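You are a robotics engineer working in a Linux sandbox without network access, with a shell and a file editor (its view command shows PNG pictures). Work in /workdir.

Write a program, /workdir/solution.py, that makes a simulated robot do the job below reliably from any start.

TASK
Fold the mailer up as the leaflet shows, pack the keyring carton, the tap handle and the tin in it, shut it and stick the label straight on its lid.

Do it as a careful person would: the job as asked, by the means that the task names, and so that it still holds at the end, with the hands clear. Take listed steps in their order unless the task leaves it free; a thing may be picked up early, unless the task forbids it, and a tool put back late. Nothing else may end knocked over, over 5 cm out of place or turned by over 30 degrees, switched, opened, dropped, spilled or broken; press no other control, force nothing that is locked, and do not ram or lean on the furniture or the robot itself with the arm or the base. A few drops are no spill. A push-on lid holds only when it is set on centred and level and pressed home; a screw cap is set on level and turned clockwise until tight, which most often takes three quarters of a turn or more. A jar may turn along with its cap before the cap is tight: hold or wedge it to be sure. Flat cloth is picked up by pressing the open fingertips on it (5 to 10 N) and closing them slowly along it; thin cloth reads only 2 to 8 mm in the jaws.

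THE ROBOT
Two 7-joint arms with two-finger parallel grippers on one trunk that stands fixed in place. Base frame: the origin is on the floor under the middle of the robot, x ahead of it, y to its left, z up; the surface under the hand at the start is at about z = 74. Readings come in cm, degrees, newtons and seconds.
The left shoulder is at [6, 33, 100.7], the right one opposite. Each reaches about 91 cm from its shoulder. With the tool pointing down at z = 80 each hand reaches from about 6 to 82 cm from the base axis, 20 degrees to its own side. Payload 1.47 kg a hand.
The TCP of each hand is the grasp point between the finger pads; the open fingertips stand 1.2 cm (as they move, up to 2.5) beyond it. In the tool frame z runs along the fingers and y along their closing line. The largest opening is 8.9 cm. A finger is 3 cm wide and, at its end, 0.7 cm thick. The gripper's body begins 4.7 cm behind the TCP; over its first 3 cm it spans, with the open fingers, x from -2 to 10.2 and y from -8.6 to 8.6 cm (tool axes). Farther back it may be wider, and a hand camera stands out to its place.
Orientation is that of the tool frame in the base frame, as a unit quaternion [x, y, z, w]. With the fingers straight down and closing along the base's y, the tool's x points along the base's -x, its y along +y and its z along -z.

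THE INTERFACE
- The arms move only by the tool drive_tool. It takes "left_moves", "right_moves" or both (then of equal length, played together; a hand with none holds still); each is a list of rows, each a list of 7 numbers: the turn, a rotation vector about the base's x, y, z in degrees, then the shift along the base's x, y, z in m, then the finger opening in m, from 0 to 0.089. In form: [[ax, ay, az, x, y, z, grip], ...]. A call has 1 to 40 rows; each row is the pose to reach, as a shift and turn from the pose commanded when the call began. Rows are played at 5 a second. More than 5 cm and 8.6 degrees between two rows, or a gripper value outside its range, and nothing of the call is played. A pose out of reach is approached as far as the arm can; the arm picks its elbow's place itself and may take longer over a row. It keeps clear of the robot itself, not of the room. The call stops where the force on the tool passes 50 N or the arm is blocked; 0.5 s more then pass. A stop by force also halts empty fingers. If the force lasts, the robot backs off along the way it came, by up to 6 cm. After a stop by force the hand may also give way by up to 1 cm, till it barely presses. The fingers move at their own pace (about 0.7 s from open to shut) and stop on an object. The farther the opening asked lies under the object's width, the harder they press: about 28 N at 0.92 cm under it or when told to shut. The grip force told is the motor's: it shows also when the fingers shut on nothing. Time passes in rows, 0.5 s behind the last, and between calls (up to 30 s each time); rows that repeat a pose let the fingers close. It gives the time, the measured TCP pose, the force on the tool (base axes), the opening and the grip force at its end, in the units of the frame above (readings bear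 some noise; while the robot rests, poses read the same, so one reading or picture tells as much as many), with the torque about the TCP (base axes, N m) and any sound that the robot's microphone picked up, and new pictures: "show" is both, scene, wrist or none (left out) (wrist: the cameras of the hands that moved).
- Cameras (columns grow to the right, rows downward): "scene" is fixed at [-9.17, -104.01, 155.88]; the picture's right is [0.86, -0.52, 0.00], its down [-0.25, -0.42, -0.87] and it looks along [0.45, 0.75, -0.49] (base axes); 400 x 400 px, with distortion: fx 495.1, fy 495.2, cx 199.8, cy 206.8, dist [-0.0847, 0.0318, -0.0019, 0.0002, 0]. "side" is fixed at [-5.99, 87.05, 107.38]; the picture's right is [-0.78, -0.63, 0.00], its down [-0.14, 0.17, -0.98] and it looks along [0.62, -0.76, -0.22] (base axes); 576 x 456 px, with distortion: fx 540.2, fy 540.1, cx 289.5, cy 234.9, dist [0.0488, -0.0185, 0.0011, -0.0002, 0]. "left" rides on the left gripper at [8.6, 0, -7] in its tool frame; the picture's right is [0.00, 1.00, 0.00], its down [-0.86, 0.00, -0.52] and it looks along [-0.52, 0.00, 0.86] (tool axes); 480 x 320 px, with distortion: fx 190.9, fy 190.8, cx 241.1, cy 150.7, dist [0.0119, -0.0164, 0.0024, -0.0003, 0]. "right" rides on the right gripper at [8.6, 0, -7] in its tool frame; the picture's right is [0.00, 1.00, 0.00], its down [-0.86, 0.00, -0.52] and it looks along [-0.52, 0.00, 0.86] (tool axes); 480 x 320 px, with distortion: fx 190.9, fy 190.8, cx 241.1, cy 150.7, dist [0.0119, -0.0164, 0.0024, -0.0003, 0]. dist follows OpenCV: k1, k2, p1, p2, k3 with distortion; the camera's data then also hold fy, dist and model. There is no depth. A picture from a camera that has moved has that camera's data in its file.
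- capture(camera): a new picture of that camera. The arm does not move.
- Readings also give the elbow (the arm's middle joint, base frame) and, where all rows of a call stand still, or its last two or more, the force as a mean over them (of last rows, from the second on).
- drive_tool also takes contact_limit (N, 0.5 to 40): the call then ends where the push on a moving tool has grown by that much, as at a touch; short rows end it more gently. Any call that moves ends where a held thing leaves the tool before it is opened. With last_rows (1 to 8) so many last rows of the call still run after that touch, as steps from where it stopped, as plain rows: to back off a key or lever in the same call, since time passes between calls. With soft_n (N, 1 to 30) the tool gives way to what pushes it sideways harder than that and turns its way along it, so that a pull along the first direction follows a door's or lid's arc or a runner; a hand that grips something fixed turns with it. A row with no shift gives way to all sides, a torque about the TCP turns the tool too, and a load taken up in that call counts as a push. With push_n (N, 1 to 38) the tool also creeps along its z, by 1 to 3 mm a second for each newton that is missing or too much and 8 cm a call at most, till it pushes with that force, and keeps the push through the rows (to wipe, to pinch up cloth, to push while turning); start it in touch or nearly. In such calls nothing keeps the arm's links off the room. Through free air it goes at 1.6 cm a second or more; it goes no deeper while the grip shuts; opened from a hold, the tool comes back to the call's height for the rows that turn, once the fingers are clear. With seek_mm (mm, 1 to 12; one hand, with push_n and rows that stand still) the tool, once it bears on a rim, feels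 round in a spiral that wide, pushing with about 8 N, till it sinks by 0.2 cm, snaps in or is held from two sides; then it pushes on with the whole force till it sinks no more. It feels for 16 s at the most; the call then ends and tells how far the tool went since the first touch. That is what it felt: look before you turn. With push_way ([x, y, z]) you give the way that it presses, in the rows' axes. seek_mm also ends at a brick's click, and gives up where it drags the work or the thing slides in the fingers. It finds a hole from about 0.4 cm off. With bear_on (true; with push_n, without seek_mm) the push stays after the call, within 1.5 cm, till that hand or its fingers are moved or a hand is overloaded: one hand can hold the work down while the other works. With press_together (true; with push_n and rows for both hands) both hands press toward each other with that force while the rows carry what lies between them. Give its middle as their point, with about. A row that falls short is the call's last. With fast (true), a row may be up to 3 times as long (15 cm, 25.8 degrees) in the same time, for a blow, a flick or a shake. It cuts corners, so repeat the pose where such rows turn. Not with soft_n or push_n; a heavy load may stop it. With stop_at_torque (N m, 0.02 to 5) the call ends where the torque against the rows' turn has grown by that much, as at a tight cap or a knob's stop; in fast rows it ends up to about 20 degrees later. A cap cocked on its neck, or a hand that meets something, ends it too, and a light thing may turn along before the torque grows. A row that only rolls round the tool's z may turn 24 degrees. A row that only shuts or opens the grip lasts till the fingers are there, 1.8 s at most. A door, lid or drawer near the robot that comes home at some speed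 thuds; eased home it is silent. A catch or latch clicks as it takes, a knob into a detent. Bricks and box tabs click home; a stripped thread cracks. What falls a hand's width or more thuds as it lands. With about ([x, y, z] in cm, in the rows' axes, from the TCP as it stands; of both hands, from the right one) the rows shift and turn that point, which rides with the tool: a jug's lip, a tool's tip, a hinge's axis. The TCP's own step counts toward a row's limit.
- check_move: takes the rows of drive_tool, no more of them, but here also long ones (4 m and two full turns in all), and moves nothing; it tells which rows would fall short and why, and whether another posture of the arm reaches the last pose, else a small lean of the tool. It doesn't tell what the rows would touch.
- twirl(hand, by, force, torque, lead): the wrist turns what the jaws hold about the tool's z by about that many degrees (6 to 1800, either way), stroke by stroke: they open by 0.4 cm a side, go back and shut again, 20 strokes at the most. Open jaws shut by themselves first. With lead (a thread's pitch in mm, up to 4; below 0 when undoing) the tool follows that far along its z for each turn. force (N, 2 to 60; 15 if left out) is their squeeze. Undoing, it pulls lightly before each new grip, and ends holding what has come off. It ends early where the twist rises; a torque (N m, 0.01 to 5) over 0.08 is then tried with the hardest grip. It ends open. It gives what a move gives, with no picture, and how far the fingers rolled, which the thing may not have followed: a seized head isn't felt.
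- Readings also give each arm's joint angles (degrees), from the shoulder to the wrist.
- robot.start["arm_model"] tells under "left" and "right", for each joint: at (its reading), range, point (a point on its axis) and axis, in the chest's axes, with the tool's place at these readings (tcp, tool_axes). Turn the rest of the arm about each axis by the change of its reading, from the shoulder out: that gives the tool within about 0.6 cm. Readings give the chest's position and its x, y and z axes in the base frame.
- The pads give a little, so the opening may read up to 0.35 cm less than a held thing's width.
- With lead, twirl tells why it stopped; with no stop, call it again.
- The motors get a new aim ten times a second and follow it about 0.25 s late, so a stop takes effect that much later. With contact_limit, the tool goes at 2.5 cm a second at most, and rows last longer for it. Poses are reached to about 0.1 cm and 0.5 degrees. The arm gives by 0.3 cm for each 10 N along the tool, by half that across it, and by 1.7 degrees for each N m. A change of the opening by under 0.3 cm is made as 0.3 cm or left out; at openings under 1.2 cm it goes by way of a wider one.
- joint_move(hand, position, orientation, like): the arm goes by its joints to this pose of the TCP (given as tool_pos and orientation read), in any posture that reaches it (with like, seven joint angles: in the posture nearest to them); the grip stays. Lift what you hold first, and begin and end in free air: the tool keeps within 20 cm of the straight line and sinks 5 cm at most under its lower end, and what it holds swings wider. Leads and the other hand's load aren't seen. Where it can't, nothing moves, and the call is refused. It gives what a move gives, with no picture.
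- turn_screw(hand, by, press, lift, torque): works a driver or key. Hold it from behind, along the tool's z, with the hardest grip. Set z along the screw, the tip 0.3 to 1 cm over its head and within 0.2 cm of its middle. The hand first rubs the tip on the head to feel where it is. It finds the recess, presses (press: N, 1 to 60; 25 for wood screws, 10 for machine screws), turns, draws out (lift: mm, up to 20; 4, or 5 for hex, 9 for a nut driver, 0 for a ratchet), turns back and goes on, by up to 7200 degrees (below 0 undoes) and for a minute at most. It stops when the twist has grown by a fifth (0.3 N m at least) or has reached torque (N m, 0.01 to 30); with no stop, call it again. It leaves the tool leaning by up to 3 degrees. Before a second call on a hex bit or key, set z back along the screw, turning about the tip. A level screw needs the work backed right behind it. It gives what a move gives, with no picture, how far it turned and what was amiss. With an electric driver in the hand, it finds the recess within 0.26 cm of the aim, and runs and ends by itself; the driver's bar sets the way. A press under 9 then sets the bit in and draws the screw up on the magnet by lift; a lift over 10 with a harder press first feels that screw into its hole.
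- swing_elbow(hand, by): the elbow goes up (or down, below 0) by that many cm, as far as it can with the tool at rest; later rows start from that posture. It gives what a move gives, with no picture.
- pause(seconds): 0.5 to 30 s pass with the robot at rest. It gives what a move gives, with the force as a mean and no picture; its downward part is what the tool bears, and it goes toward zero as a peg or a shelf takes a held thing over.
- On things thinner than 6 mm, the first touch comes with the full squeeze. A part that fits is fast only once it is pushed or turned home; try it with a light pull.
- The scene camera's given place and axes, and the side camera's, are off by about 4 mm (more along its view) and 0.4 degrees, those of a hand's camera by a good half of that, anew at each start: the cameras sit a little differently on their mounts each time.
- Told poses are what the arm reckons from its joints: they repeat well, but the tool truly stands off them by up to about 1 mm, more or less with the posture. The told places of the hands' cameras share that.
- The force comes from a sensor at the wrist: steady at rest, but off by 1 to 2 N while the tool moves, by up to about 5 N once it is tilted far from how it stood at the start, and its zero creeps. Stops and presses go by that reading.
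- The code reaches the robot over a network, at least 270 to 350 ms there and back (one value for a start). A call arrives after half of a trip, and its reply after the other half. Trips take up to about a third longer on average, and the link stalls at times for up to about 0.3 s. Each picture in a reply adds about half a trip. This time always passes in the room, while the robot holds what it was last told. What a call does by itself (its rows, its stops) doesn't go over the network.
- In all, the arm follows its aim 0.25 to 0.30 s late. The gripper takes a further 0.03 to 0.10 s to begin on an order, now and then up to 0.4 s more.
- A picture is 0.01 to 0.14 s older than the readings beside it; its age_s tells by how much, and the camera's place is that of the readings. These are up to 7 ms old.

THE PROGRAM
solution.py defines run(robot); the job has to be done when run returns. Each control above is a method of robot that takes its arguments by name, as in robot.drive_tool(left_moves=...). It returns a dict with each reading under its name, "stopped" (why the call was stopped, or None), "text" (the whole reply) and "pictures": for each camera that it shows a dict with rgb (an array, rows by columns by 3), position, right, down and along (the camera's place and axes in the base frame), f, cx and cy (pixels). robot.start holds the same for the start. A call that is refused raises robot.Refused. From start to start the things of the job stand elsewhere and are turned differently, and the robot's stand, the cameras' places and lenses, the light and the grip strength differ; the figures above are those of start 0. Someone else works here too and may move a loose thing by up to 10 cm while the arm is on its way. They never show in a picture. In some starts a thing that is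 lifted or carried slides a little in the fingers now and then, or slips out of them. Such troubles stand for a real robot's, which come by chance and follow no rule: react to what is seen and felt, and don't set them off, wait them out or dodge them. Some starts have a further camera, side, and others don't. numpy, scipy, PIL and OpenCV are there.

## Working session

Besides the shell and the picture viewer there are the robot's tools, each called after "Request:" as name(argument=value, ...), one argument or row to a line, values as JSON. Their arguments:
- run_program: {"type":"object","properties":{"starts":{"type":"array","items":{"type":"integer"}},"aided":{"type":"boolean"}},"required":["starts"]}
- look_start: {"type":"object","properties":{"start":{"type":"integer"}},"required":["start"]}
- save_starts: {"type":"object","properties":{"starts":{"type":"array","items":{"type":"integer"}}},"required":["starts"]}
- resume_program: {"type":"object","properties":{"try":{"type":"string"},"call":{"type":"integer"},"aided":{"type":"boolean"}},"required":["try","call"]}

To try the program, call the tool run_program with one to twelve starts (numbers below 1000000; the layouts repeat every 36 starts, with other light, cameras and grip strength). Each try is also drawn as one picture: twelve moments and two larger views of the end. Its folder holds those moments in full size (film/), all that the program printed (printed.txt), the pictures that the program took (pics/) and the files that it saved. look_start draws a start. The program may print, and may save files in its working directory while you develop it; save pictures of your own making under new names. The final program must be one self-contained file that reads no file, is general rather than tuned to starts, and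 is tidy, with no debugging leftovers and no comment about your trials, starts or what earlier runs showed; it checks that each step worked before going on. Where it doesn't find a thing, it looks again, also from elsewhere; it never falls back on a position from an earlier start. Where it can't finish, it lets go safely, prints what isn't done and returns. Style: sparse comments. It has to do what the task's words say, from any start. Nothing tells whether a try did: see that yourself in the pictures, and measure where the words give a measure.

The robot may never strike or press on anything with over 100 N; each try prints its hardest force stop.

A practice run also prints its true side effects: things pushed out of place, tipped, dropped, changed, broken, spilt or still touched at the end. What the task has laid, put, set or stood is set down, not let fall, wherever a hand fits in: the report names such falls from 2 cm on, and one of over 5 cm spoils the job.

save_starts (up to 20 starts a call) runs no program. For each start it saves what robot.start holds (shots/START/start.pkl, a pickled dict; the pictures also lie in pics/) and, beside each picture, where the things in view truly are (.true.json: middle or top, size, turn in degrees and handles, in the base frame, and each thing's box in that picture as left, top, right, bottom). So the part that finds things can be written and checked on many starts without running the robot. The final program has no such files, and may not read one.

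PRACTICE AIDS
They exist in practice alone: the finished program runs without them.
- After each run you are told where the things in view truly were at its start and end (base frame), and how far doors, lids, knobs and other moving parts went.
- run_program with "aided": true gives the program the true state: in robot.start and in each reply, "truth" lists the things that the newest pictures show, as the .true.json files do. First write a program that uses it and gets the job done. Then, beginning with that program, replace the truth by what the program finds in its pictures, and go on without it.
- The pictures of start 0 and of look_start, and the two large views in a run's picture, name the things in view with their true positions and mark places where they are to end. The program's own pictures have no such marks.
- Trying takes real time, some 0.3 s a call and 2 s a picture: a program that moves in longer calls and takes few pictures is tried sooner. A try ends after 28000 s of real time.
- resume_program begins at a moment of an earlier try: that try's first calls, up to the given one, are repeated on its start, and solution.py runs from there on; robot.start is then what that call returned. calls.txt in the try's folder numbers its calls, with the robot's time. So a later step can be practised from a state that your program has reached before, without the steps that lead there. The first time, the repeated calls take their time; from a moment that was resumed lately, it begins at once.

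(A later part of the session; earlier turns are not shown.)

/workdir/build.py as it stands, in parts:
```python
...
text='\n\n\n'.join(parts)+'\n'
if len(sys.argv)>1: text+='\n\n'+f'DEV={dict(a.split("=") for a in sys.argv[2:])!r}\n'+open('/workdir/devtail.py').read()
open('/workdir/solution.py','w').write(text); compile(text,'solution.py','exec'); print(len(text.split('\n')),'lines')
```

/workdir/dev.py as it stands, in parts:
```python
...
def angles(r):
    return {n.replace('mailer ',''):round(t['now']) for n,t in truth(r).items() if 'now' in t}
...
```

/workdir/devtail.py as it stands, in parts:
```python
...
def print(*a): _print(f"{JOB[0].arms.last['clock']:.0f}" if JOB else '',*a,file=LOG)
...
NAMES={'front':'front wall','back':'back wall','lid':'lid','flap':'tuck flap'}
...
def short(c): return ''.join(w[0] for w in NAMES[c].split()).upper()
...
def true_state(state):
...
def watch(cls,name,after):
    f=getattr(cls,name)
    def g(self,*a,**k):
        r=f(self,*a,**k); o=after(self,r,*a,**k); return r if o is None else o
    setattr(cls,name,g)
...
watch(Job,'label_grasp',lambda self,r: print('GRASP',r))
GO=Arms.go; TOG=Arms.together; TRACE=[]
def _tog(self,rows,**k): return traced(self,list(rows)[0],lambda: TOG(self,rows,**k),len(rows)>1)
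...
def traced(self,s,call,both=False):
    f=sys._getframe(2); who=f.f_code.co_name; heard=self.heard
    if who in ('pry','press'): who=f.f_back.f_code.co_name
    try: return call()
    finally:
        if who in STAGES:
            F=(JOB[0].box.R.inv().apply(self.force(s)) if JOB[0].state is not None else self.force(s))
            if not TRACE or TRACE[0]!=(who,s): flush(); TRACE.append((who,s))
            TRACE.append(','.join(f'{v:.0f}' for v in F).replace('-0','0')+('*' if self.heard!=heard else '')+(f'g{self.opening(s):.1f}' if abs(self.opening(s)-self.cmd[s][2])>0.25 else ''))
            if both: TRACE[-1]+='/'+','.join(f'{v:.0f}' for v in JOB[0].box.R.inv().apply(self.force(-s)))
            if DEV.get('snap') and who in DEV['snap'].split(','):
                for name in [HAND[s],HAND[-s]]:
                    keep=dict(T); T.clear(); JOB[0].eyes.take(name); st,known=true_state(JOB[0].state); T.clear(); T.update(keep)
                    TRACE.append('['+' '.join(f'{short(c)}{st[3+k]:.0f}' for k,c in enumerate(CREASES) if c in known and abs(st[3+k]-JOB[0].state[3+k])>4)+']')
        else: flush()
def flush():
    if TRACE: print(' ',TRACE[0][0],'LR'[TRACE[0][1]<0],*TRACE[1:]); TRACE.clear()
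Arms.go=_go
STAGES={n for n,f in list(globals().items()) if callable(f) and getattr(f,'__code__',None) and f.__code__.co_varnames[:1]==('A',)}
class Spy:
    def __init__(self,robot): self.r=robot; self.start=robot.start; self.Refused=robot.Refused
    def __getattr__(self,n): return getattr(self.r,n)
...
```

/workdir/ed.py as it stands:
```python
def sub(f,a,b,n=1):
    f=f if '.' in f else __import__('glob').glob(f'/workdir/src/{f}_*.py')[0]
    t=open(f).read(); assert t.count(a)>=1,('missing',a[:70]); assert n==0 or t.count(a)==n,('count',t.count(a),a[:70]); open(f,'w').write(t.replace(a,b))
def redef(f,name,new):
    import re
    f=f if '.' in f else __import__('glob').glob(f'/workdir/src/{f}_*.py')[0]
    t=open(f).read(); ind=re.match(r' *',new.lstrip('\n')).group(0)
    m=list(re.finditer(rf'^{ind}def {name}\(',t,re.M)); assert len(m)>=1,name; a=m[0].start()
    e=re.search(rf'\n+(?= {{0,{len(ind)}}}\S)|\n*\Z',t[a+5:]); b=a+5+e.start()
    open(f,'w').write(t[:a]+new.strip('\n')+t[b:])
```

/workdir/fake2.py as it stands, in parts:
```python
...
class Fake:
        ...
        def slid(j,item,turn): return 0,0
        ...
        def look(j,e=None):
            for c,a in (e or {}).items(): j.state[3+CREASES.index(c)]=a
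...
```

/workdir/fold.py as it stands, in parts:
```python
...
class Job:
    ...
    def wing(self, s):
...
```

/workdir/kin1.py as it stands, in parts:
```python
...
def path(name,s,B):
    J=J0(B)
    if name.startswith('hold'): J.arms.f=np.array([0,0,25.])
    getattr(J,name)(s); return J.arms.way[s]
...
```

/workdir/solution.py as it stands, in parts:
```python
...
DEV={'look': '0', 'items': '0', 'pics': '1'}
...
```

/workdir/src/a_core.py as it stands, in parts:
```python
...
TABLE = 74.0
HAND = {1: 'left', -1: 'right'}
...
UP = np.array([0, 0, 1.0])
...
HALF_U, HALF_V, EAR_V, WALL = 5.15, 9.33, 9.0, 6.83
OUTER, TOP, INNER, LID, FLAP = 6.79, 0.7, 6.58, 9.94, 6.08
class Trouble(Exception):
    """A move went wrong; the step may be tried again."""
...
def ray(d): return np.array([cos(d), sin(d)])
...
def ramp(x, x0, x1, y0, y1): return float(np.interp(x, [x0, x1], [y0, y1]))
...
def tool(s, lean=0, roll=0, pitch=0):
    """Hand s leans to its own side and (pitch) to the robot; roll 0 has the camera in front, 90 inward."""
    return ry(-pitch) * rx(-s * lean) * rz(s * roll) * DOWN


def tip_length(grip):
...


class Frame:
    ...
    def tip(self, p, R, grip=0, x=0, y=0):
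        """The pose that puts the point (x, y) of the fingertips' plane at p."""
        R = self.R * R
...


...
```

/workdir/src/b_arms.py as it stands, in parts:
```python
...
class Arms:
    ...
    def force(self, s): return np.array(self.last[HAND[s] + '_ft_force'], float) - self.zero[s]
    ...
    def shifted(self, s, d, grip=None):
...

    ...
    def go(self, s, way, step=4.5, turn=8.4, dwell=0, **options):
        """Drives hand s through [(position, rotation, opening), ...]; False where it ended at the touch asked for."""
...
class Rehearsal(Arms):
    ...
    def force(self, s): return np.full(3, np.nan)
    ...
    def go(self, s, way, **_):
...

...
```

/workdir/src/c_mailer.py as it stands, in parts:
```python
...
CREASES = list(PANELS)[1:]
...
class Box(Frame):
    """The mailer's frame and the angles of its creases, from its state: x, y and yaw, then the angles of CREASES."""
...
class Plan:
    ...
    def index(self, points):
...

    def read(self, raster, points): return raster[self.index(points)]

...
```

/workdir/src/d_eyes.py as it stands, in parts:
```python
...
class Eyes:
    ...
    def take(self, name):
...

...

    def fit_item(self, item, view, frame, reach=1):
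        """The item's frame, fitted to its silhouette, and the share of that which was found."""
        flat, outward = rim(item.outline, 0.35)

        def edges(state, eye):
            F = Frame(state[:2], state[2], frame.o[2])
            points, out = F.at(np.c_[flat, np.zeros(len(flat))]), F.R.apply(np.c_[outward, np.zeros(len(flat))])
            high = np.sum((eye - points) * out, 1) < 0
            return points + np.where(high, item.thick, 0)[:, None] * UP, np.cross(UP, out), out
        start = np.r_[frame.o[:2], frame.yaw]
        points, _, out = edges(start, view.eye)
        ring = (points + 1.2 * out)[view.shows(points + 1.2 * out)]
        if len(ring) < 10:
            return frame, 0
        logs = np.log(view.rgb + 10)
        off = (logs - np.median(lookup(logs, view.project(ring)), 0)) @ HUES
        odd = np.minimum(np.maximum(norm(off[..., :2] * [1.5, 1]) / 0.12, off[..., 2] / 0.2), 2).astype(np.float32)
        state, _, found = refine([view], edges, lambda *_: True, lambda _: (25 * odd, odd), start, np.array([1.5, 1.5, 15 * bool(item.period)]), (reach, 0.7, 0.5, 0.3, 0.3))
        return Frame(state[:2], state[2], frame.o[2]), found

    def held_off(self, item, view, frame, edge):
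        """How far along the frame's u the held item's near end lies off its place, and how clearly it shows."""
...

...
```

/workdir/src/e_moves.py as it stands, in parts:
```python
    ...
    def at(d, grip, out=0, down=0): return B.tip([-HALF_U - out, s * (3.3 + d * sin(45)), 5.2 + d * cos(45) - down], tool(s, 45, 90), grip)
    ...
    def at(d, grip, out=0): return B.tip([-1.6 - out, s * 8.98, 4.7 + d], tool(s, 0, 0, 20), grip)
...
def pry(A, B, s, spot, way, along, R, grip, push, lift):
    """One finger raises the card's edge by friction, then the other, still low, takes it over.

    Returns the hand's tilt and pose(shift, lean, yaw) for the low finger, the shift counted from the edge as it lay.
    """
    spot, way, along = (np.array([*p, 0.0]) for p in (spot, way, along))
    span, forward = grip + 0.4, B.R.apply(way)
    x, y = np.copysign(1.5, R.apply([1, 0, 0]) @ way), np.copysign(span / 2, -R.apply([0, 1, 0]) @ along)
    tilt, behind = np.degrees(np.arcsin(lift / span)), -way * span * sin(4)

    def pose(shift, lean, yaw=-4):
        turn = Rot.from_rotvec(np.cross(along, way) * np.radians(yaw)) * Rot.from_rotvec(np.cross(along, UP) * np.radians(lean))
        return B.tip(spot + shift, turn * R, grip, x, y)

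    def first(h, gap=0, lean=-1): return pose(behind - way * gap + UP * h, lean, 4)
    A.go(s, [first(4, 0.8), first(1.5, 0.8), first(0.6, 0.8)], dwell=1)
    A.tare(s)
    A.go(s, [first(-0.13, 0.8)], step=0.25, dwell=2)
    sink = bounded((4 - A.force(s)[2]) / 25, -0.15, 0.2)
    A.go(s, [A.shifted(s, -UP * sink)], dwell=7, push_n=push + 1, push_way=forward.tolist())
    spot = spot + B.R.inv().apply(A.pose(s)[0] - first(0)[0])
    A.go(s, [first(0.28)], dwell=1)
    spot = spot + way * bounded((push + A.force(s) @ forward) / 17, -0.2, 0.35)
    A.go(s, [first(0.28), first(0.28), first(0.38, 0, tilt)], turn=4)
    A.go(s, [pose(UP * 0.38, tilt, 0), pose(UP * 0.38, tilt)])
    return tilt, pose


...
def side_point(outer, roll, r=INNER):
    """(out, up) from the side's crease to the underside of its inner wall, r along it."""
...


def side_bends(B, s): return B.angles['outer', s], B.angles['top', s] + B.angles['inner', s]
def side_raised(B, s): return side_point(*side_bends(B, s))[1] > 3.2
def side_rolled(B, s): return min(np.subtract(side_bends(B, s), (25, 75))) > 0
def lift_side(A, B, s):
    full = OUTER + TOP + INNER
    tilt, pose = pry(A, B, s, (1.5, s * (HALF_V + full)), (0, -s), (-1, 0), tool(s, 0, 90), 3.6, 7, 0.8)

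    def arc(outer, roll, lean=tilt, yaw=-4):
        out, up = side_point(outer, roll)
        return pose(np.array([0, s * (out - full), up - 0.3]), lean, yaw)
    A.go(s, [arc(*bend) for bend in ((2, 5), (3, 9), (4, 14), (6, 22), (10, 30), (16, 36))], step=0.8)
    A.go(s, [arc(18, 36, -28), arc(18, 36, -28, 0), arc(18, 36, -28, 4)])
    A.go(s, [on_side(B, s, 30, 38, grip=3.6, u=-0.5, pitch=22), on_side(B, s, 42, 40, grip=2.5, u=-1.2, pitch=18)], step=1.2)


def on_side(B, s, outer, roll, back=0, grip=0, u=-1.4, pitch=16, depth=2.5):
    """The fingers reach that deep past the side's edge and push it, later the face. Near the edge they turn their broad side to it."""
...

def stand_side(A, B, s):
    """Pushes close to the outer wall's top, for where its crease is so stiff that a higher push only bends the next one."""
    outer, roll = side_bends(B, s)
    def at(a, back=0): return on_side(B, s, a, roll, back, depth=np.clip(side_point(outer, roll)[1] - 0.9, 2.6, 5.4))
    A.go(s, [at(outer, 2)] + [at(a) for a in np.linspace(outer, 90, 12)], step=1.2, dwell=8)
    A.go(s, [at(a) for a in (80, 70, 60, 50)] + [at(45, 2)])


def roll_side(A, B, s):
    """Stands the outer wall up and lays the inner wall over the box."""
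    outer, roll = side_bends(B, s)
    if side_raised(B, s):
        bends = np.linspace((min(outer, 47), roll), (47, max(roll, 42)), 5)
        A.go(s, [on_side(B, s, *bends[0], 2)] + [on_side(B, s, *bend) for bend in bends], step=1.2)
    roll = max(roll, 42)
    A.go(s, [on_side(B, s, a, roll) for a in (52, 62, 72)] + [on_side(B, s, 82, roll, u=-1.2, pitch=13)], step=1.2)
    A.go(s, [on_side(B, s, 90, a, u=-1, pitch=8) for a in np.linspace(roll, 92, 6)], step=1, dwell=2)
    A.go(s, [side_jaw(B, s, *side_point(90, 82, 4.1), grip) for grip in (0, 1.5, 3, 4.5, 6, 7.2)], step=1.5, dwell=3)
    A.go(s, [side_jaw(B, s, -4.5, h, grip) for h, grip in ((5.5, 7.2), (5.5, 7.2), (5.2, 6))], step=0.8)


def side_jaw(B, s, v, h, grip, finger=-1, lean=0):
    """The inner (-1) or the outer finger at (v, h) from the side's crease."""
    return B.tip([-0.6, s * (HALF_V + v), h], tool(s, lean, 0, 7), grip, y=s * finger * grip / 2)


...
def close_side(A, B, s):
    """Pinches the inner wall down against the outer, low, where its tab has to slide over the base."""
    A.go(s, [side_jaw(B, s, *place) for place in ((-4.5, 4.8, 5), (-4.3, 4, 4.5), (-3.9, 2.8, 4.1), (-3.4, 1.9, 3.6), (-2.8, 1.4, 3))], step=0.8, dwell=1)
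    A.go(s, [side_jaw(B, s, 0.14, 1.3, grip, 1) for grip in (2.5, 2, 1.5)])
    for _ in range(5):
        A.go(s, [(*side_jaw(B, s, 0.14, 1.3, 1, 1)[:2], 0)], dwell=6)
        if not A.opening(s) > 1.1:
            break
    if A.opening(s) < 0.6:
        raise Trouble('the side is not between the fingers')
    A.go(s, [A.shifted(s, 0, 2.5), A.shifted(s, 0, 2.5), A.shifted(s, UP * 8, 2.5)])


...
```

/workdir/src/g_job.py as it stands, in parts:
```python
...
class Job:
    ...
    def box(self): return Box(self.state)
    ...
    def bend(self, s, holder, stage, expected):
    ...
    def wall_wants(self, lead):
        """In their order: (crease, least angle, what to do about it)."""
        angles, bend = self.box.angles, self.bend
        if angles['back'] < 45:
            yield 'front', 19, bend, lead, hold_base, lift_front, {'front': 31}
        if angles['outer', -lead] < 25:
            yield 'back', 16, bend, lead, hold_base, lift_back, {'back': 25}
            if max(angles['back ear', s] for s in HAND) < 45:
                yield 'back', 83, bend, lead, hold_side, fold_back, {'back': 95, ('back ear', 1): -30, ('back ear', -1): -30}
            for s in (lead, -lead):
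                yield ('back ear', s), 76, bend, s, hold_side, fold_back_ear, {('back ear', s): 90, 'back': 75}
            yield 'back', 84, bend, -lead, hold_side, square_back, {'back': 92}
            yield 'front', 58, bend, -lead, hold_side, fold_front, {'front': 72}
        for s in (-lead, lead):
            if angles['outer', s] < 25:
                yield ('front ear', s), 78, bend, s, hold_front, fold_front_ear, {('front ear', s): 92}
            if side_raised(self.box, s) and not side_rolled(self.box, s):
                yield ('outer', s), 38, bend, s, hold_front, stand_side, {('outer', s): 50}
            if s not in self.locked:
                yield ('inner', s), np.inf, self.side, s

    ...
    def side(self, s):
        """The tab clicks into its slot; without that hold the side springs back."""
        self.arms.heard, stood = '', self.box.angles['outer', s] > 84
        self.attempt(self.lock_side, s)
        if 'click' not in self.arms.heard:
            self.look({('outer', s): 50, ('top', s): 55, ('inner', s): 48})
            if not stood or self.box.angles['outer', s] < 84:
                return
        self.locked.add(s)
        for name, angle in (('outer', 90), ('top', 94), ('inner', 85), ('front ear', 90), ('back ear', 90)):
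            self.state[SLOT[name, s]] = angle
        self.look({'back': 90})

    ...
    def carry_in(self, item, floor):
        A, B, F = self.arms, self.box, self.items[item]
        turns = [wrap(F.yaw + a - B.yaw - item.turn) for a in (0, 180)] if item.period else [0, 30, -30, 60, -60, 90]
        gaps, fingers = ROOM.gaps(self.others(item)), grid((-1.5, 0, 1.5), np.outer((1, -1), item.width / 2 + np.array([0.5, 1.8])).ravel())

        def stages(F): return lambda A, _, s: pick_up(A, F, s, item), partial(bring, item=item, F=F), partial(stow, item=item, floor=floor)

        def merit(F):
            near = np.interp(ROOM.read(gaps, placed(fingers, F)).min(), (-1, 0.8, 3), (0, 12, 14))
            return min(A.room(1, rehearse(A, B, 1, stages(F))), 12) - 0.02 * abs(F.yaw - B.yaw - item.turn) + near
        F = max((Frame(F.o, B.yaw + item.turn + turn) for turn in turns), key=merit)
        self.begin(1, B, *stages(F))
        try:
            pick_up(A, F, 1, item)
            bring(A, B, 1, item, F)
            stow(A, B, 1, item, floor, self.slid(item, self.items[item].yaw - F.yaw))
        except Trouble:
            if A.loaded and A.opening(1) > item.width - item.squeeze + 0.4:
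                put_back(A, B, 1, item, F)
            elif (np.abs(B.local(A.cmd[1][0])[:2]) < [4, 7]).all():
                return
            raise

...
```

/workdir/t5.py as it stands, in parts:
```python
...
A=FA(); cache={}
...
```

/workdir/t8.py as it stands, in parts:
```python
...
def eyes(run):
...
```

```bash
cd /workdir; python3 - <<'E'
from ed import *
sub('e','''    A.go(s, [A.shifted(s, -UP * sink)], dwell=7, push_n=push + 1, push_way=forward.tolist())
''','''    for down in (sink, 0, 0):
        A.go(s, [A.shifted(s, -UP * down)], dwell=7, push_n=push + 1, push_way=forward.tolist())
        if not -A.force(s) @ forward < 0.7 * push:
            break
''')
sub('e','''on_side(B, s, 30, 38, grip=3.6, u=-0.5, pitch=22), on_side(B, s, 42, 40, grip=2.5, u=-1.2, pitch=18)]''','''on_side(B, s, 30, 38, grip=3.6), on_side(B, s, 42, 40, grip=2.5)]''')
redef('e','on_side','''def on_side(B, s, outer, roll, depth=2.5, back=0, grip=0):
    """The fingers reach that deep past the side's edge and push it, later the face. They turn about the corner that touches."""
    out, up = side_point(outer, roll) - [0, depth] if outer + roll < 90 else side_point(outer, roll, INNER - depth)
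    R = tool(s, 0, ramp(outer, 47, 90, 93, 0), np.interp(outer, (30, 47, 70, 90), (22, 16, 16, 8)))
    return B.tip([-2.1, s * (HALF_V + out + back), up], R, grip, 1.5, s * (grip / 2 - 0.4))
''')
import re
t=open('src/e_moves.py').read(); a=t.index('def stand_side'); b=t.index('def roll_side'); open('src/e_moves.py','w').write(t[:a]+t[b:])
redef('e','roll_side','''def roll_side(A, B, s):
    """Stands the outer wall up and lays the inner wall over the box. A side that has sprung back is pushed low, or only its top would bend."""
    outer, roll, depth, start = 47, 42, 2.5, side_bends(B, s)
    if side_raised(B, s):
        (outer, roll), depth = np.maximum(start, (outer, roll)), np.clip(side_point(*start)[1] - 0.9, depth, 5)
        A.go(s, [on_side(B, s, *start, depth, 2)] + [on_side(B, s, *bend, depth) for bend in np.linspace(start, (outer, roll), 5)], step=1.2)
    A.go(s, [on_side(B, s, a, roll, depth) for a in np.linspace(outer, 90, 6)], step=1.2)
    A.go(s, [on_side(B, s, 90, *place) for place in np.linspace((roll, depth), (94, 2.1), 6)], step=1, dwell=2)
    A.go(s, [side_jaw(B, s, *side_point(90, 82, 4.2), grip) for grip in np.linspace(0, 8.4, 7)], step=1.5, dwell=3)
    if not A.go(s, [side_jaw(B, s, -4.6, 5.5, 8.4), side_jaw(B, s, -4.5, 5.2, 6)], step=0.7, contact_limit=10):
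        raise Trouble('the hand came down on the side')
''')
redef('e','side_jaw','''def side_jaw(B, s, v, h, grip, finger=-1, lean=0):
    """The inner (-1) or the outer finger at (v, h) from the side's crease. The hand leans clear of the lid's wing."""
    return B.tip([-0.6, s * (HALF_V + v), h], tool(s, lean, 0, ramp(B.angles['wing', s], 5, 20, 7, 15)), grip, y=s * finger * grip / 2)
''')
sub('e','''    A.go(s, [side_jaw(B, s, *place) for place in ((-4.5, 4.8, 5), (-4.3, 4, 4.5), (-3.9, 2.8, 4.1), (-3.4, 1.9, 3.6), (-2.8, 1.4, 3))], step=0.8, dwell=1)
''','''    places = (-4.5, 4.8, 5), (-4.3, 4, 4.5), (-3.9, 2.8, 4.1), (-3.4, 1.9, 3.6), (-2.8, 1.4, 3)
    if not A.go(s, [side_jaw(B, s, *place) for place in places], step=0.8, dwell=1, contact_limit=24):
        raise Trouble('the inner wall does not go down')
''')
sub('g','''            if side_raised(self.box, s) and not side_rolled(self.box, s):
                yield ('outer', s), 38, bend, s, hold_front, stand_side, {('outer', s): 50}
''','')
sub('g','''self.look({('outer', s): 50, ('top', s): 55, ('inner', s): 48})''','''self.look({('outer', s): 50, ('top', s): 55, ('inner', s): 48, ('wing', s): self.box.angles['wing', s]})''')
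sub('g','''self.slid(item, self.items[item].yaw - F.yaw))''','''self.slid(item))''')
redef('g','slid','''    def slid(self, item):
        """How far the held item lies off the fingers' middle, along u and v. A round one can't be held far off it."""
        B = self.box
        held = Frame(B.at([0, 28, 0]), B.yaw + item.turn, TABLE + 2.5)
        off, clear = self.eyes.held_off(item, self.eyes.take('left'), held, self.edge) if item.period else (0, 1)
        if abs(off) > 1.5 or clear < 0.6:
            raise Trouble(f'the {item.name} lies off centre in the fingers')
        return off * ray(item.turn)
''')
sub('d','''def fit_item(self, item, view, frame, reach=1):''','''def fit_item(self, item, view, frame):''')
sub('d','''(reach, 0.7, 0.5, 0.3, 0.3))''','''(1, 0.7, 0.5, 0.3, 0.3))''')
sub('devtail.py','''                for name in [HAND[s],HAND[-s]]:
                    keep=dict(T); T.clear(); JOB[0].eyes.take(name); st,known=true_state(JOB[0].state); T.clear(); T.update(keep)
                    TRACE.append('['+' '.join(f'{short(c)}{st[3+k]:.0f}' for k,c in enumerate(CREASES) if c in known and abs(st[3+k]-JOB[0].state[3+k])>4)+']')
''','''                keep=dict(T); T.clear()
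                for name in [HAND[s],HAND[-s],'scene']:
                    if not all('mailer '+NAMES[k,s] in T for k in ('outer','top','inner')): JOB[0].eyes.take(name)
                st,known=true_state(JOB[0].state); T.clear(); T.update(keep)
                TRACE.append('['+' '.join(f'{short(c)}{st[3+k]:.0f}' for k,c in enumerate(CREASES) if c in known and abs(st[3+k]-JOB[0].state[3+k])>4)+']')
            if DEV.get('sab') and who=='roll_side':
                SAB[s]+=1
                if SAB[s]==(4 if not JOB[0].locked else 1): raise Trouble('SABOTAGE')
''')
sub('devtail.py','''GO=Arms.go;''','''SAB=Counter()
watch(Eyes,'held_off',lambda self,r,*a: print('  held_off %.1f %.2f'%r))
GO=Arms.go;''')
E
cat build.py; cat fake2.py | head -70
```

```text
import sys,glob,re
parts=[re.sub(r'^from [a-z]_\w+ import \*\n','',open(f).read(),flags=re.M).strip('\n') for f in sorted(glob.glob('/workdir/src/[a-z]_*.py'))]
text='\n\n\n'.join(parts)+'\n'
if len(sys.argv)>1: text+='\n\n'+f'DEV={dict(a.split("=") for a in sys.argv[2:])!r}\n'+open('/workdir/devtail.py').read()
open('/workdir/solution.py','w').write(text); compile(text,'solution.py','exec'); print(len(text.split('\n')),'lines')
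import g0
from lay import *
import g_job
from g_job import *
import t5
class Fake:
    class Refused(Exception): pass
    def __init__(f,start):
        f.start=pickle.load(open(f'/workdir/shots/{start}/start.pkl','rb')); r=f.start
        f.ch={s:Chain(s,r['arm_model'][HAND[s]],r['chest position']) for s in HAND}
        f.q={s:np.array([r[HAND[s]+'_joint angles']],float) for s in HAND}
        f.p={s:(np.array(r[HAND[s]+'_tool_pos'],float),Rot.from_quat(r[HAND[s]+'_orientation']),8.9) for s in HAND}
        f.t=0; f.bad={}; f.jm=0; f.near={}
    def reply(f):
        r={'stopped':None,'text':'heard: click','clock':f.t,'pictures':{}}
        for s,h in HAND.items():
            r.update({h+'_tool_pos':f.p[s][0],h+'_orientation':f.p[s][1].as_quat(),h+'_opening':np.nan,h+'_ft_force':[np.nan]*3,h+'_joint angles':f.q[s][0]})
        return r
    def who(f):
        fr=sys._getframe(3); names=[]
        while fr: names.append(fr.f_code.co_name); fr=fr.f_back
        names=[n for n in names if n not in('go','send','together','prepare','attempt','held_work','pry','press','<lambda>','drive_tool')]
        return '<'.join(names[:3] if names[0] in('travel',) else names[:1])
    def put(f,s,pose):
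        c=f.ch[s]; room=c.follow(f.q[s],[pose])[0]; q0=f.q[s][0]; f.q[s],ok,P,SQ=c.reach(f.q[s],pose); f.p[s]=pose; q=f.q[s][0]; P=P[0]
        if room<0: 
            m={**{f'j{i+1}':min(q[i]-c.limits[i,0],c.limits[i,1]-q[i]) for i in range(7)},'reach':90 if ok[0] else -90,'str':q[3]-30,'bent':2*(168-q[3]),'sing':110*np.sqrt(np.linalg.eigvalsh(SQ)[0,0])-3,'fast':35-np.abs(q-q0).max(),'ez':2*(P[3,2]-92),'ey':2*(s*P[3,1]-12),'wz':4*(P[5,2]-84.5)}
            k=f.who()+'LR'[s<0]; f.bad[k]=min(f.bad.get(k,(99,)),(round(room),min(m,key=m.get)))
    def drive_tool(f,left_moves=None,right_moves=None,push_n=None,push_way=None,**kw):
        for s,w in ((1,left_moves),(-1,right_moves)):
          P=f.p[s]
          for r in w or []:
            extra=np.array(push_way)*0.8 if push_n and not push_way[2] else 0
            f.put(s,(P[0]+np.array(r[3:6])*100+extra,Rot.from_rotvec(np.radians(r[:3]))*P[1],r[6]*100))
        f.t+=0.9+0.2*len(left_moves or right_moves)
        return f.reply()
    def joint_move(f,hand,position,orientation,like):
        s=1 if hand=='left' else -1; pose=(np.array(position),Rot.from_quat(orientation),f.p[s][2])
        f.q[s]=f.ch[s].reach(np.array([like],float),pose,60)[0]; f.p[s]=pose; f.t+=3; f.jm+=1
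        return f.reply()
def sim(st):
    B,I,L,xe=layout(st); R=Fake(st); t0=time.time()
    class J(Job):
        def survey(j):
            for s in HAND: j.travel(s,[(np.array([52,24*s,TABLE+38]),tool(s,0,90),0)]); j.go_home(s)
            j.state=np.r_[B.o[:2],B.yaw,np.zeros(16)]; j.items=dict(I); j.label=L; j.edge=xe
            for c in [*j.arms.chains.values(),*R.ch.values()]: c.feeder=L.at([4.5,0,0])[:2]
            return Layout(j.arms,xe,END[st],L,t5.leaflet(st,B,I))
        def seek(j,item): j.travel(1,[overhead(1,j.items[item].o)])
        def seek_label(j): j.travel(-1,[overhead(-1,j.label.o)])
        def find_blank(j): pass
        def slide(j,poses,z,spots,*a):
            Job.slide(j,poses,z,spots,*a)
            if len(spots)==2 and z<76:
                p=poses[0]+0.7*(poses[-1]-poses[0]); j.state[:3]=*carried([(-PIVOT,0)],p)[0],p[2]; out.append('S')
        def slid(j,item,turn): return 0,0
        def work_place(j,l): r=Job.work_place(j,l); out.append(f'{r[0].round().tolist()}{r[1]}r{r[2]:.0f}'.replace('.0','').replace(' ','')); return r
        def label_on_lid(j): return True
        def label_grasp(j): r=Job.label_grasp(j); out.append(r); return r
        def look(j,e=None):
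            for c,a in (e or {}).items(): j.state[3+CREASES.index(c)]=a
    out=[]; g_job.Job=J; g_job.print=lambda *a: None if a[0].startswith('The mailer is') else out.append(a); run(R); g_job.Job=Job
    print(st,f'T{R.t:.0f} jm{R.jm} cpu{time.time()-t0:.0f}',*out,R.bad,flush=True)
if __name__=='__main__':
    for st in map(int,sys.argv[1:]): sim(st)
```

```bash
cd /workdir; sed -i 's/def slid(j,item,turn)/def slid(j,item)/' fake2.py; python3 - <<'E'
import sys; sys.path.insert(0,'src')
from g_job import *
B=Box(np.zeros(19))
for s in (1,-1):
  for a in [(30,38,2.5,0,3.6),(42,40,2.5,0,2.5),(47,42),(68,42),(90,42),(90,94,2.1)]:
    p,R,g=on_side(B,s,*a); T=tip_length(g)
    cs=np.array([p+R.apply([x,y,T]) for x in (1.5,-1.5) for y in (g/2+.4,-g/2-.4)])-[0,0,74]; cs[:,1]=s*cs[:,1]-HALF_V
    print(s,a,cs.round(2).tolist())
p,R,g=side_jaw(B,1,*side_point(90,82,4.2),0); print((np.array([p+R.apply([x,y,2.45]) for x in (1.5,-1.5) for y in (.4,-.4)])-[0,HALF_V,74]).round(2).tolist())
E
python3 fake2.py 6 16 & python3 fake2.py 8 35; wait
```

```text
1 (30, 38, 2.5, 0, 3.6) [[-2.84, 8.82, 7.37], [1.23, 9.05, 9.01], [-2.99, 11.81, 7.31], [1.09, 12.04, 8.96]]
1 (42, 40, 2.5, 0, 2.5) [[-2.86, 6.3, 9.09], [0.28, 6.47, 10.1], [-3.01, 9.29, 9.05], [0.13, 9.47, 10.05]]
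1 (47, 42) [[-2.87, 5.01, 9.64], [-2.1, 5.05, 9.86], [-3.02, 8.0, 9.6], [-2.25, 8.05, 9.82]]
1 (68, 42) [[-2.67, 1.73, 10.85], [-2.1, 1.19, 11.01], [-0.72, 3.94, 11.41], [-0.15, 3.4, 11.57]]
1 (90, 42) [[-2.1, -2.17, 10.67], [-2.1, -2.97, 10.67], [0.87, -2.17, 11.08], [0.87, -2.97, 11.08]]
1 (90, 94, 2.1) [[-2.1, -4.32, 7.04], [-2.1, -5.12, 7.04], [0.87, -4.32, 7.46], [0.87, -5.12, 7.46]]
-1 (30, 38, 2.5, 0, 3.6) [[1.23, 9.05, 9.01], [-2.84, 8.82, 7.37], [1.09, 12.04, 8.96], [-2.99, 11.81, 7.31]]
-1 (42, 40, 2.5, 0, 2.5) [[0.28, 6.47, 10.1], [-2.86, 6.3, 9.09], [0.13, 9.47, 10.05], [-3.01, 9.29, 9.05]]
-1 (47, 42) [[-2.1, 5.05, 9.86], [-2.87, 5.01, 9.64], [-2.25, 8.05, 9.82], [-3.02, 8.0, 9.6]]
-1 (68, 42) [[-2.1, 1.19, 11.01], [-2.67, 1.73, 10.85], [-0.15, 3.4, 11.57], [-0.72, 3.94, 11.41]]
-1 (90, 42) [[-2.1, -2.97, 10.67], [-2.1, -2.17, 10.67], [0.87, -2.97, 11.08], [0.87, -2.17, 11.08]]
-1 (90, 94, 2.1) [[-2.1, -5.12, 7.04], [-2.1, -4.32, 7.04], [0.87, -5.12, 7.46], [0.87, -4.32, 7.46]]
[[-2.09, -4.33, 7.85], [-2.09, -5.13, 7.85], [0.89, -4.33, 8.21], [0.89, -5.13, 8.21]]
6 T860 jm15 cpu22 [49,10,5]1r10 S (30, 0) {}
8 T918 jm28 cpu31 [42,4,-10]-1r9 S (15, 0) {}
16 T876 jm16 cpu30 [47,16,-5]1r10 S (0, 0) {}
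35 T961 jm20 cpu24 [49,10,5]1r10 S S (88, 40) (88, 0) {}
```

```bash
cd /workdir; python3 build.py dev look=0 items=0 snap=roll_side sab=1
```

```text
2043 lines
```

Request:
run_program(
  starts=[196,222,224,35,221,240,241,242,243,244,245,246],
  aided=true,
)

```text
start 196: the program ran to its end; ended at 1242 s after 579 calls; force stops 0; side effects: none; picture: runs/075_start196/film.png
truly, at the start (base frame, cm): mailer middle [50.2, 0.1, 74.1], turned -47.0 degrees; keyring carton middle [73.6, 27.9, 74.8], turned 82.0 degrees; mailer inside top [50.5, 0.4, 74.3], turned -47.0 degrees; tap handle middle [57.6, 43.0, 74.9], turned -43.0 degrees; tin middle [44.3, 34.0, 74.9], turned 143.0 degrees; label middle [40.6, -26.4, 81.6], turned -106.0 degrees; mailer left lid wing middle [55.3, 19.5, 74.1], turned to 0.0 degrees (shut 90.0, open 0.0); mailer front wall middle [44.0, -5.7, 74.1], turned to 0.0 degrees (shut 90.0, open 0.0); mailer left inner wall middle [36.5, 14.9, 74.1], turned to -0.0 degrees (shut 90.0, open 0.0); mailer left back ear middle [48.7, 14.1, 74.1], turned to 0.0 degrees (shut 90.0, open 0.0); mailer left wall top middle [39.0, 12.2, 74.1], turned to -0.0 degrees (shut 90.0, open 0.0); mailer left front ear middle [36.4, 2.7, 74.1], turned to -0.0 degrees (shut 90.0, open 0.0); mailer left outer wall middle [41.6, 9.5, 74.1], turned to -0.0 degrees (shut 90.0, open 0.0); mailer right front ear middle [51.7, -13.8, 74.1], turned to -0.0 degrees (shut 90.0, open 0.0); label feeder middle [46.5, -28.1, 77.7], turned -106.0 degrees; mailer right outer wall middle [58.9, -9.2, 74.1], turned to -0.0 degrees (shut 90.0, open 0.0)
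truly, at the end (base frame, cm): mailer middle [49.5, 19.8, 74.1], turned -102.0 degrees; keyring carton middle [50.1, 19.6, 75.1], turned -12.0 degrees; mailer inside top [49.9, 19.7, 74.3], turned -102.0 degrees; tap handle middle [48.8, 19.9, 78.7], turned -105.0 degrees; tin middle [49.1, 19.8, 76.9], turned 140.0 degrees; label middle [49.4, 17.7, 80.9], turned -103.0 degrees; mailer right wall top middle [47.6, 11.0, 80.9], turned to 91.1 degrees (shut 90.0, open 0.0); mailer left wall top middle [51.4, 28.6, 80.9], turned to 91.9 degrees (shut 90.0, open 0.0); mailer left front ear middle [48.6, 29.2, 77.4], turned to 89.5 degrees (shut 90.0, open 0.0); mailer right outer wall middle [47.5, 10.6, 77.6], turned to 89.6 degrees (shut 90.0, open 0.0); mailer right lid wing middle [48.0, 11.8, 78.2], turned to 90.9 degrees (shut 90.0, open 0.0); mailer left outer wall middle [51.5, 28.9, 77.6], turned to 89.6 degrees (shut 90.0, open 0.0); mailer right inner wall middle [47.7, 11.3, 77.6], turned to 88.3 degrees (shut 90.0, open 0.0); mailer left lid wing middle [51.4, 27.7, 78.2], turned to 91.1 degrees (shut 90.0, open 0.0); mailer left inner wall middle [51.3, 28.2, 77.6], turned to 87.5 degrees (shut 90.0, open 0.0); mailer right back ear middle [50.4, 10.4, 77.4], turned to 89.5 degrees (shut 90.0, open 0.0)
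truly, parts that move: mailer left lid wing turns from 90 (shut) to 0 (open) degrees: 0 at the start, 0 to 166.3 on the way, 91.1 at the end; mailer front wall turns from 90 (shut) to 0 (open) degrees: 0 at the start, 0 to 130.4 on the way, 89.3 at the end; mailer left inner wall turns from 90 (shut) to 0 (open) degrees: -0 at the start, -0 to 109.4 on the way, 87.5 at the end; mailer left back ear turns from 90 (shut) to 0 (open) degrees: 0 at the start, -69.6 to 165.9 on the way, 89.5 at the end; mailer left wall top turns from 90 (shut) to 0 (open) degrees: -0 at the start, -0.9 to 98.5 on the way, 91.9 at the end; mailer left front ear turns from 90 (shut) to 0 (open) degrees: -0 at the start, -0 to 172 on the way, 89.5 at the end; mailer left outer wall turns from 90 (shut) to 0 (open) degrees: -0 at the start, -0.1 to 90.4 on the way, 89.6 at the end; mailer right front ear turns from 90 (shut) to 0 (open) degrees: -0 at the start, -0 to 171.6 on the way, 89.5 at the end
1242 The mailer is packed, shut and labelled.

start 222: the program ran to its end; ended at 1201 s after 547 calls; force stops 0; side effects: none; picture: runs/075_start222/film.png
truly, at the start (base frame, cm): mailer middle [55.8, -6.6, 74.1], turned -59.0 degrees; keyring carton middle [67.0, 23.9, 74.8], turned 77.0 degrees; mailer inside top [56.2, -6.3, 74.3], turned -59.0 degrees; tap handle middle [55.5, 22.9, 74.9], turned 61.0 degrees; tin middle [81.8, 26.1, 74.9], turned 96.0 degrees; label middle [71.0, -33.9, 81.6], turned -89.0 degrees; mailer front wall middle [48.6, -11.0, 74.1], turned to 0.0 degrees (shut 90.0, open 0.0); mailer right front ear middle [54.5, -20.5, 74.1], turned to -0.0 degrees (shut 90.0, open 0.0); mailer left front ear middle [42.8, -1.3, 74.1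], turned to -0.0 degrees (shut 90.0, open 0.0); mailer left inner wall middle [45.4, 10.6, 74.1], turned to -0.0 degrees (shut 90.0, open 0.0); mailer left wall top middle [47.3, 7.5, 74.1], turned to -0.0 degrees (shut 90.0, open 0.0); mailer right outer wall middle [62.5, -17.4, 74.1], turned to -0.0 degrees (shut 90.0, open 0.0); mailer left outer wall middle [49.2, 4.3, 74.1], turned to -0.0 degrees (shut 90.0, open 0.0); mailer right wall top middle [64.4, -20.6, 74.1], turned to -0.0 degrees (shut 90.0, open 0.0); mailer left back ear middle [57.2, 7.4, 74.1], turned to 0.0 degrees (shut 90.0, open 0.0); mailer back wall middle [63.2, -2.1, 74.1], turned to -0.0 degrees (shut 90.0, open 0.0)
truly, at the end (base frame, cm): mailer middle [50.7, 14.2, 74.1], turned -81.0 degrees; keyring carton middle [51.3, 14.2, 75.1], turned 8.0 degrees; mailer inside top [51.1, 14.3, 74.3], turned -81.0 degrees; tap handle middle [49.8, 14.3, 78.7], turned 102.0 degrees; tin middle [50.2, 14.1, 76.9], turned 96.0 degrees; label middle [51.2, 12.2, 80.9], turned -81.0 degrees; mailer left wall top middle [49.4, 23.1, 80.9], turned to 92.3 degrees (shut 90.0, open 0.0); mailer right wall top middle [52.1, 5.3, 80.9], turned to 91.8 degrees (shut 90.0, open 0.0); mailer left front ear middle [46.5, 22.7, 77.4], turned to 89.5 degrees (shut 90.0, open 0.0); mailer right front ear middle [49.2, 4.9, 77.4], turned to 89.5 degrees (shut 90.0, open 0.0); mailer left outer wall middle [49.3, 23.5, 77.6], turned to 89.6 degrees (shut 90.0, open 0.0); mailer right outer wall middle [52.1, 5.0, 77.6], turned to 89.6 degrees (shut 90.0, open 0.0); mailer left lid wing middle [49.7, 22.3, 78.2], turned to 90.4 degrees (shut 90.0, open 0.0); mailer right lid wing middle [52.1, 6.2, 78.2],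 turned to 91.5 degrees (shut 90.0, open 0.0); mailer left inner wall middle [49.4, 22.8, 77.6], turned to 87.1 degrees (shut 90.0, open 0.0); mailer right inner wall middle [52.0, 5.7, 77.6], turned to 87.5 degrees (shut 90.0, open 0.0)
truly, parts that move: mailer front wall turns from 90 (shut) to 0 (open) degrees: 0 at the start, 0 to 131.5 on the way, 89.3 at the end; mailer right front ear turns from 90 (shut) to 0 (open) degrees: -0 at the start, -0 to 171.2 on the way, 89.5 at the end; mailer left front ear turns from 90 (shut) to 0 (open) degrees: -0 at the start, -0 to 172 on the way, 89.5 at the end; mailer left inner wall turns from 90 (shut) to 0 (open) degrees: -0 at the start, -0 to 109.1 on the way, 87.1 at the end; mailer left wall top turns from 90 (shut) to 0 (open) degrees: -0 at the start, -1 to 99.2 on the way, 92.3 at the end; mailer right outer wall turns from 90 (shut) to 0 (open) degrees: -0 at the start, -0.3 to 90.4 on the way, 89.6 at the end; mailer left outer wall turns from 90 (shut) to 0 (open) degrees: -0 at the start, -0 to 90.4 on the way, 89.6 at the end; mailer right wall top turns from 90 (shut) to 0 (open) degrees: -0 at the start, -1 to 105 on the way, 91.8 at the end
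1201 The mailer is packed, shut and labelled.

start 224: the program ran to its end; ended at 1162 s after 547 calls; force stops 0; side effects: none; picture: runs/075_start224/film.png
truly, at the start (base frame, cm): mailer middle [52.8, 5.1, 74.1], turned -121.0 degrees; keyring carton middle [45.3, 33.2, 74.8], turned 26.0 degrees; mailer inside top [53.2, 4.9, 74.3], turned -121.0 degrees; tap handle middle [35.3, 21.1, 74.9], turned 70.0 degrees; tin middle [55.1, 40.8, 74.9], turned -163.0 degrees; label middle [63.2, -29.9, 81.6], turned -125.0 degrees; mailer right wall top middle [44.4, -9.0, 74.1], turned to -0.0 degrees (shut 90.0, open 0.0); mailer right inner wall middle [42.5, -12.1, 74.1], turned to -0.0 degrees (shut 90.0, open 0.0); mailer right outer wall middle [46.3, -5.8, 74.1], turned to -0.0 degrees (shut 90.0, open 0.0); mailer right back ear middle [54.3, -8.8, 74.1], turned to 0.0 degrees (shut 90.0, open 0.0); mailer right front ear middle [39.9, -0.2, 74.1], turned to -0.0 degrees (shut 90.0, open 0.0); mailer right lid wing middle [61.9, -12.7, 74.1], turned to 0.0 degrees (shut 90.0, open 0.0); mailer back wall middle [60.2, 0.8, 74.1], turned to -0.0 degrees (shut 90.0, open 0.0); mailer front wall middle [45.5, 9.5, 74.1], turned to 0.0 degrees (shut 90.0, open 0.0); mailer lid middle [67.4, -3.5, 74.1], turned to -0.0 degrees (shut 90.0, open 0.0); mailer tuck flap middle [74.3, -7.7, 74.1], turned to -0.0 degrees (shut 90.0, open 0.0)
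truly, at the end (base frame, cm): mailer middle [43.2, 2.9, 74.1], turned -90.0 degrees; keyring carton middle [43.7, 3.1, 75.1], turned 1.0 degrees; mailer inside top [43.6, 2.9, 74.3], turned -90.0 degrees; tap handle middle [42.3, 2.9, 78.7], turned 92.0 degrees; tin middle [42.9, 3.0, 76.9], turned -162.0 degrees; label middle [43.4, 0.9, 80.9], turned -91.0 degrees; mailer right wall top middle [43.2, -6.1, 80.9], turned to 92.4 degrees (shut 90.0, open 0.0); mailer left wall top middle [43.1, 11.9, 80.9], turned to 93.0 degrees (shut 90.0, open 0.0); mailer right front ear middle [40.3, -6.1, 77.4], turned to 89.5 degrees (shut 90.0, open 0.0); mailer left front ear middle [40.2, 11.9, 77.4], turned to 89.5 degrees (shut 90.0, open 0.0); mailer right outer wall middle [43.2, -6.5, 77.6], turned to 89.6 degrees (shut 90.0, open 0.0); mailer left outer wall middle [43.1, 12.2, 77.6], turned to 89.6 degrees (shut 90.0, open 0.0); mailer left lid wing middle [43.3, 11.1, 78.2], turned to 89.9 degrees (shut 90.0, open 0.0); mailer right lid wing middle [43.4, -5.2, 78.2], turned to 92.6 degrees (shut 90.0, open 0.0); mailer right inner wall middle [43.2, -5.7, 77.6], turned to 87.0 degrees (shut 90.0, open 0.0); mailer left inner wall middle [43.1, 11.5, 77.6], turned to 86.4 degrees (shut 90.0, open 0.0)
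truly, parts that move: mailer right wall top turns from 90 (shut) to 0 (open) degrees: -0 at the start, -1 to 99.3 on the way, 92.4 at the end; mailer right inner wall turns from 90 (shut) to 0 (open) degrees: -0 at the start, -0 to 108.9 on the way, 87 at the end; mailer right outer wall turns from 90 (shut) to 0 (open) degrees: -0 at the start, -0 to 90.4 on the way, 89.6 at the end; mailer right back ear turns from 90 (shut) to 0 (open) degrees: 0 at the start, -49.1 to 167.7 on the way, 89.5 at the end; mailer right front ear turns from 90 (shut) to 0 (open) degrees: -0 at the start, -0 to 169.3 on the way, 89.5 at the end; mailer right lid wing turns from 90 (shut) to 0 (open) degrees: 0 at the start, 0 to 168.4 on the way, 92.6 at the end; mailer back wall turns from 90 (shut) to 0 (open) degrees: -0 at the start, -0 to 154.7 on the way, 91.1 at the end; mailer front wall turns from 90 (shut) to 0 (open) degrees: 0 at the start, 0 to 132.2 on the way, 89.3 at the end
1162 The mailer is packed, shut and labelled.

start 35: the program ran to its end; ended at 1229 s after 594 calls; force stops 0; side effects: none; picture: runs/075_start35/film.png
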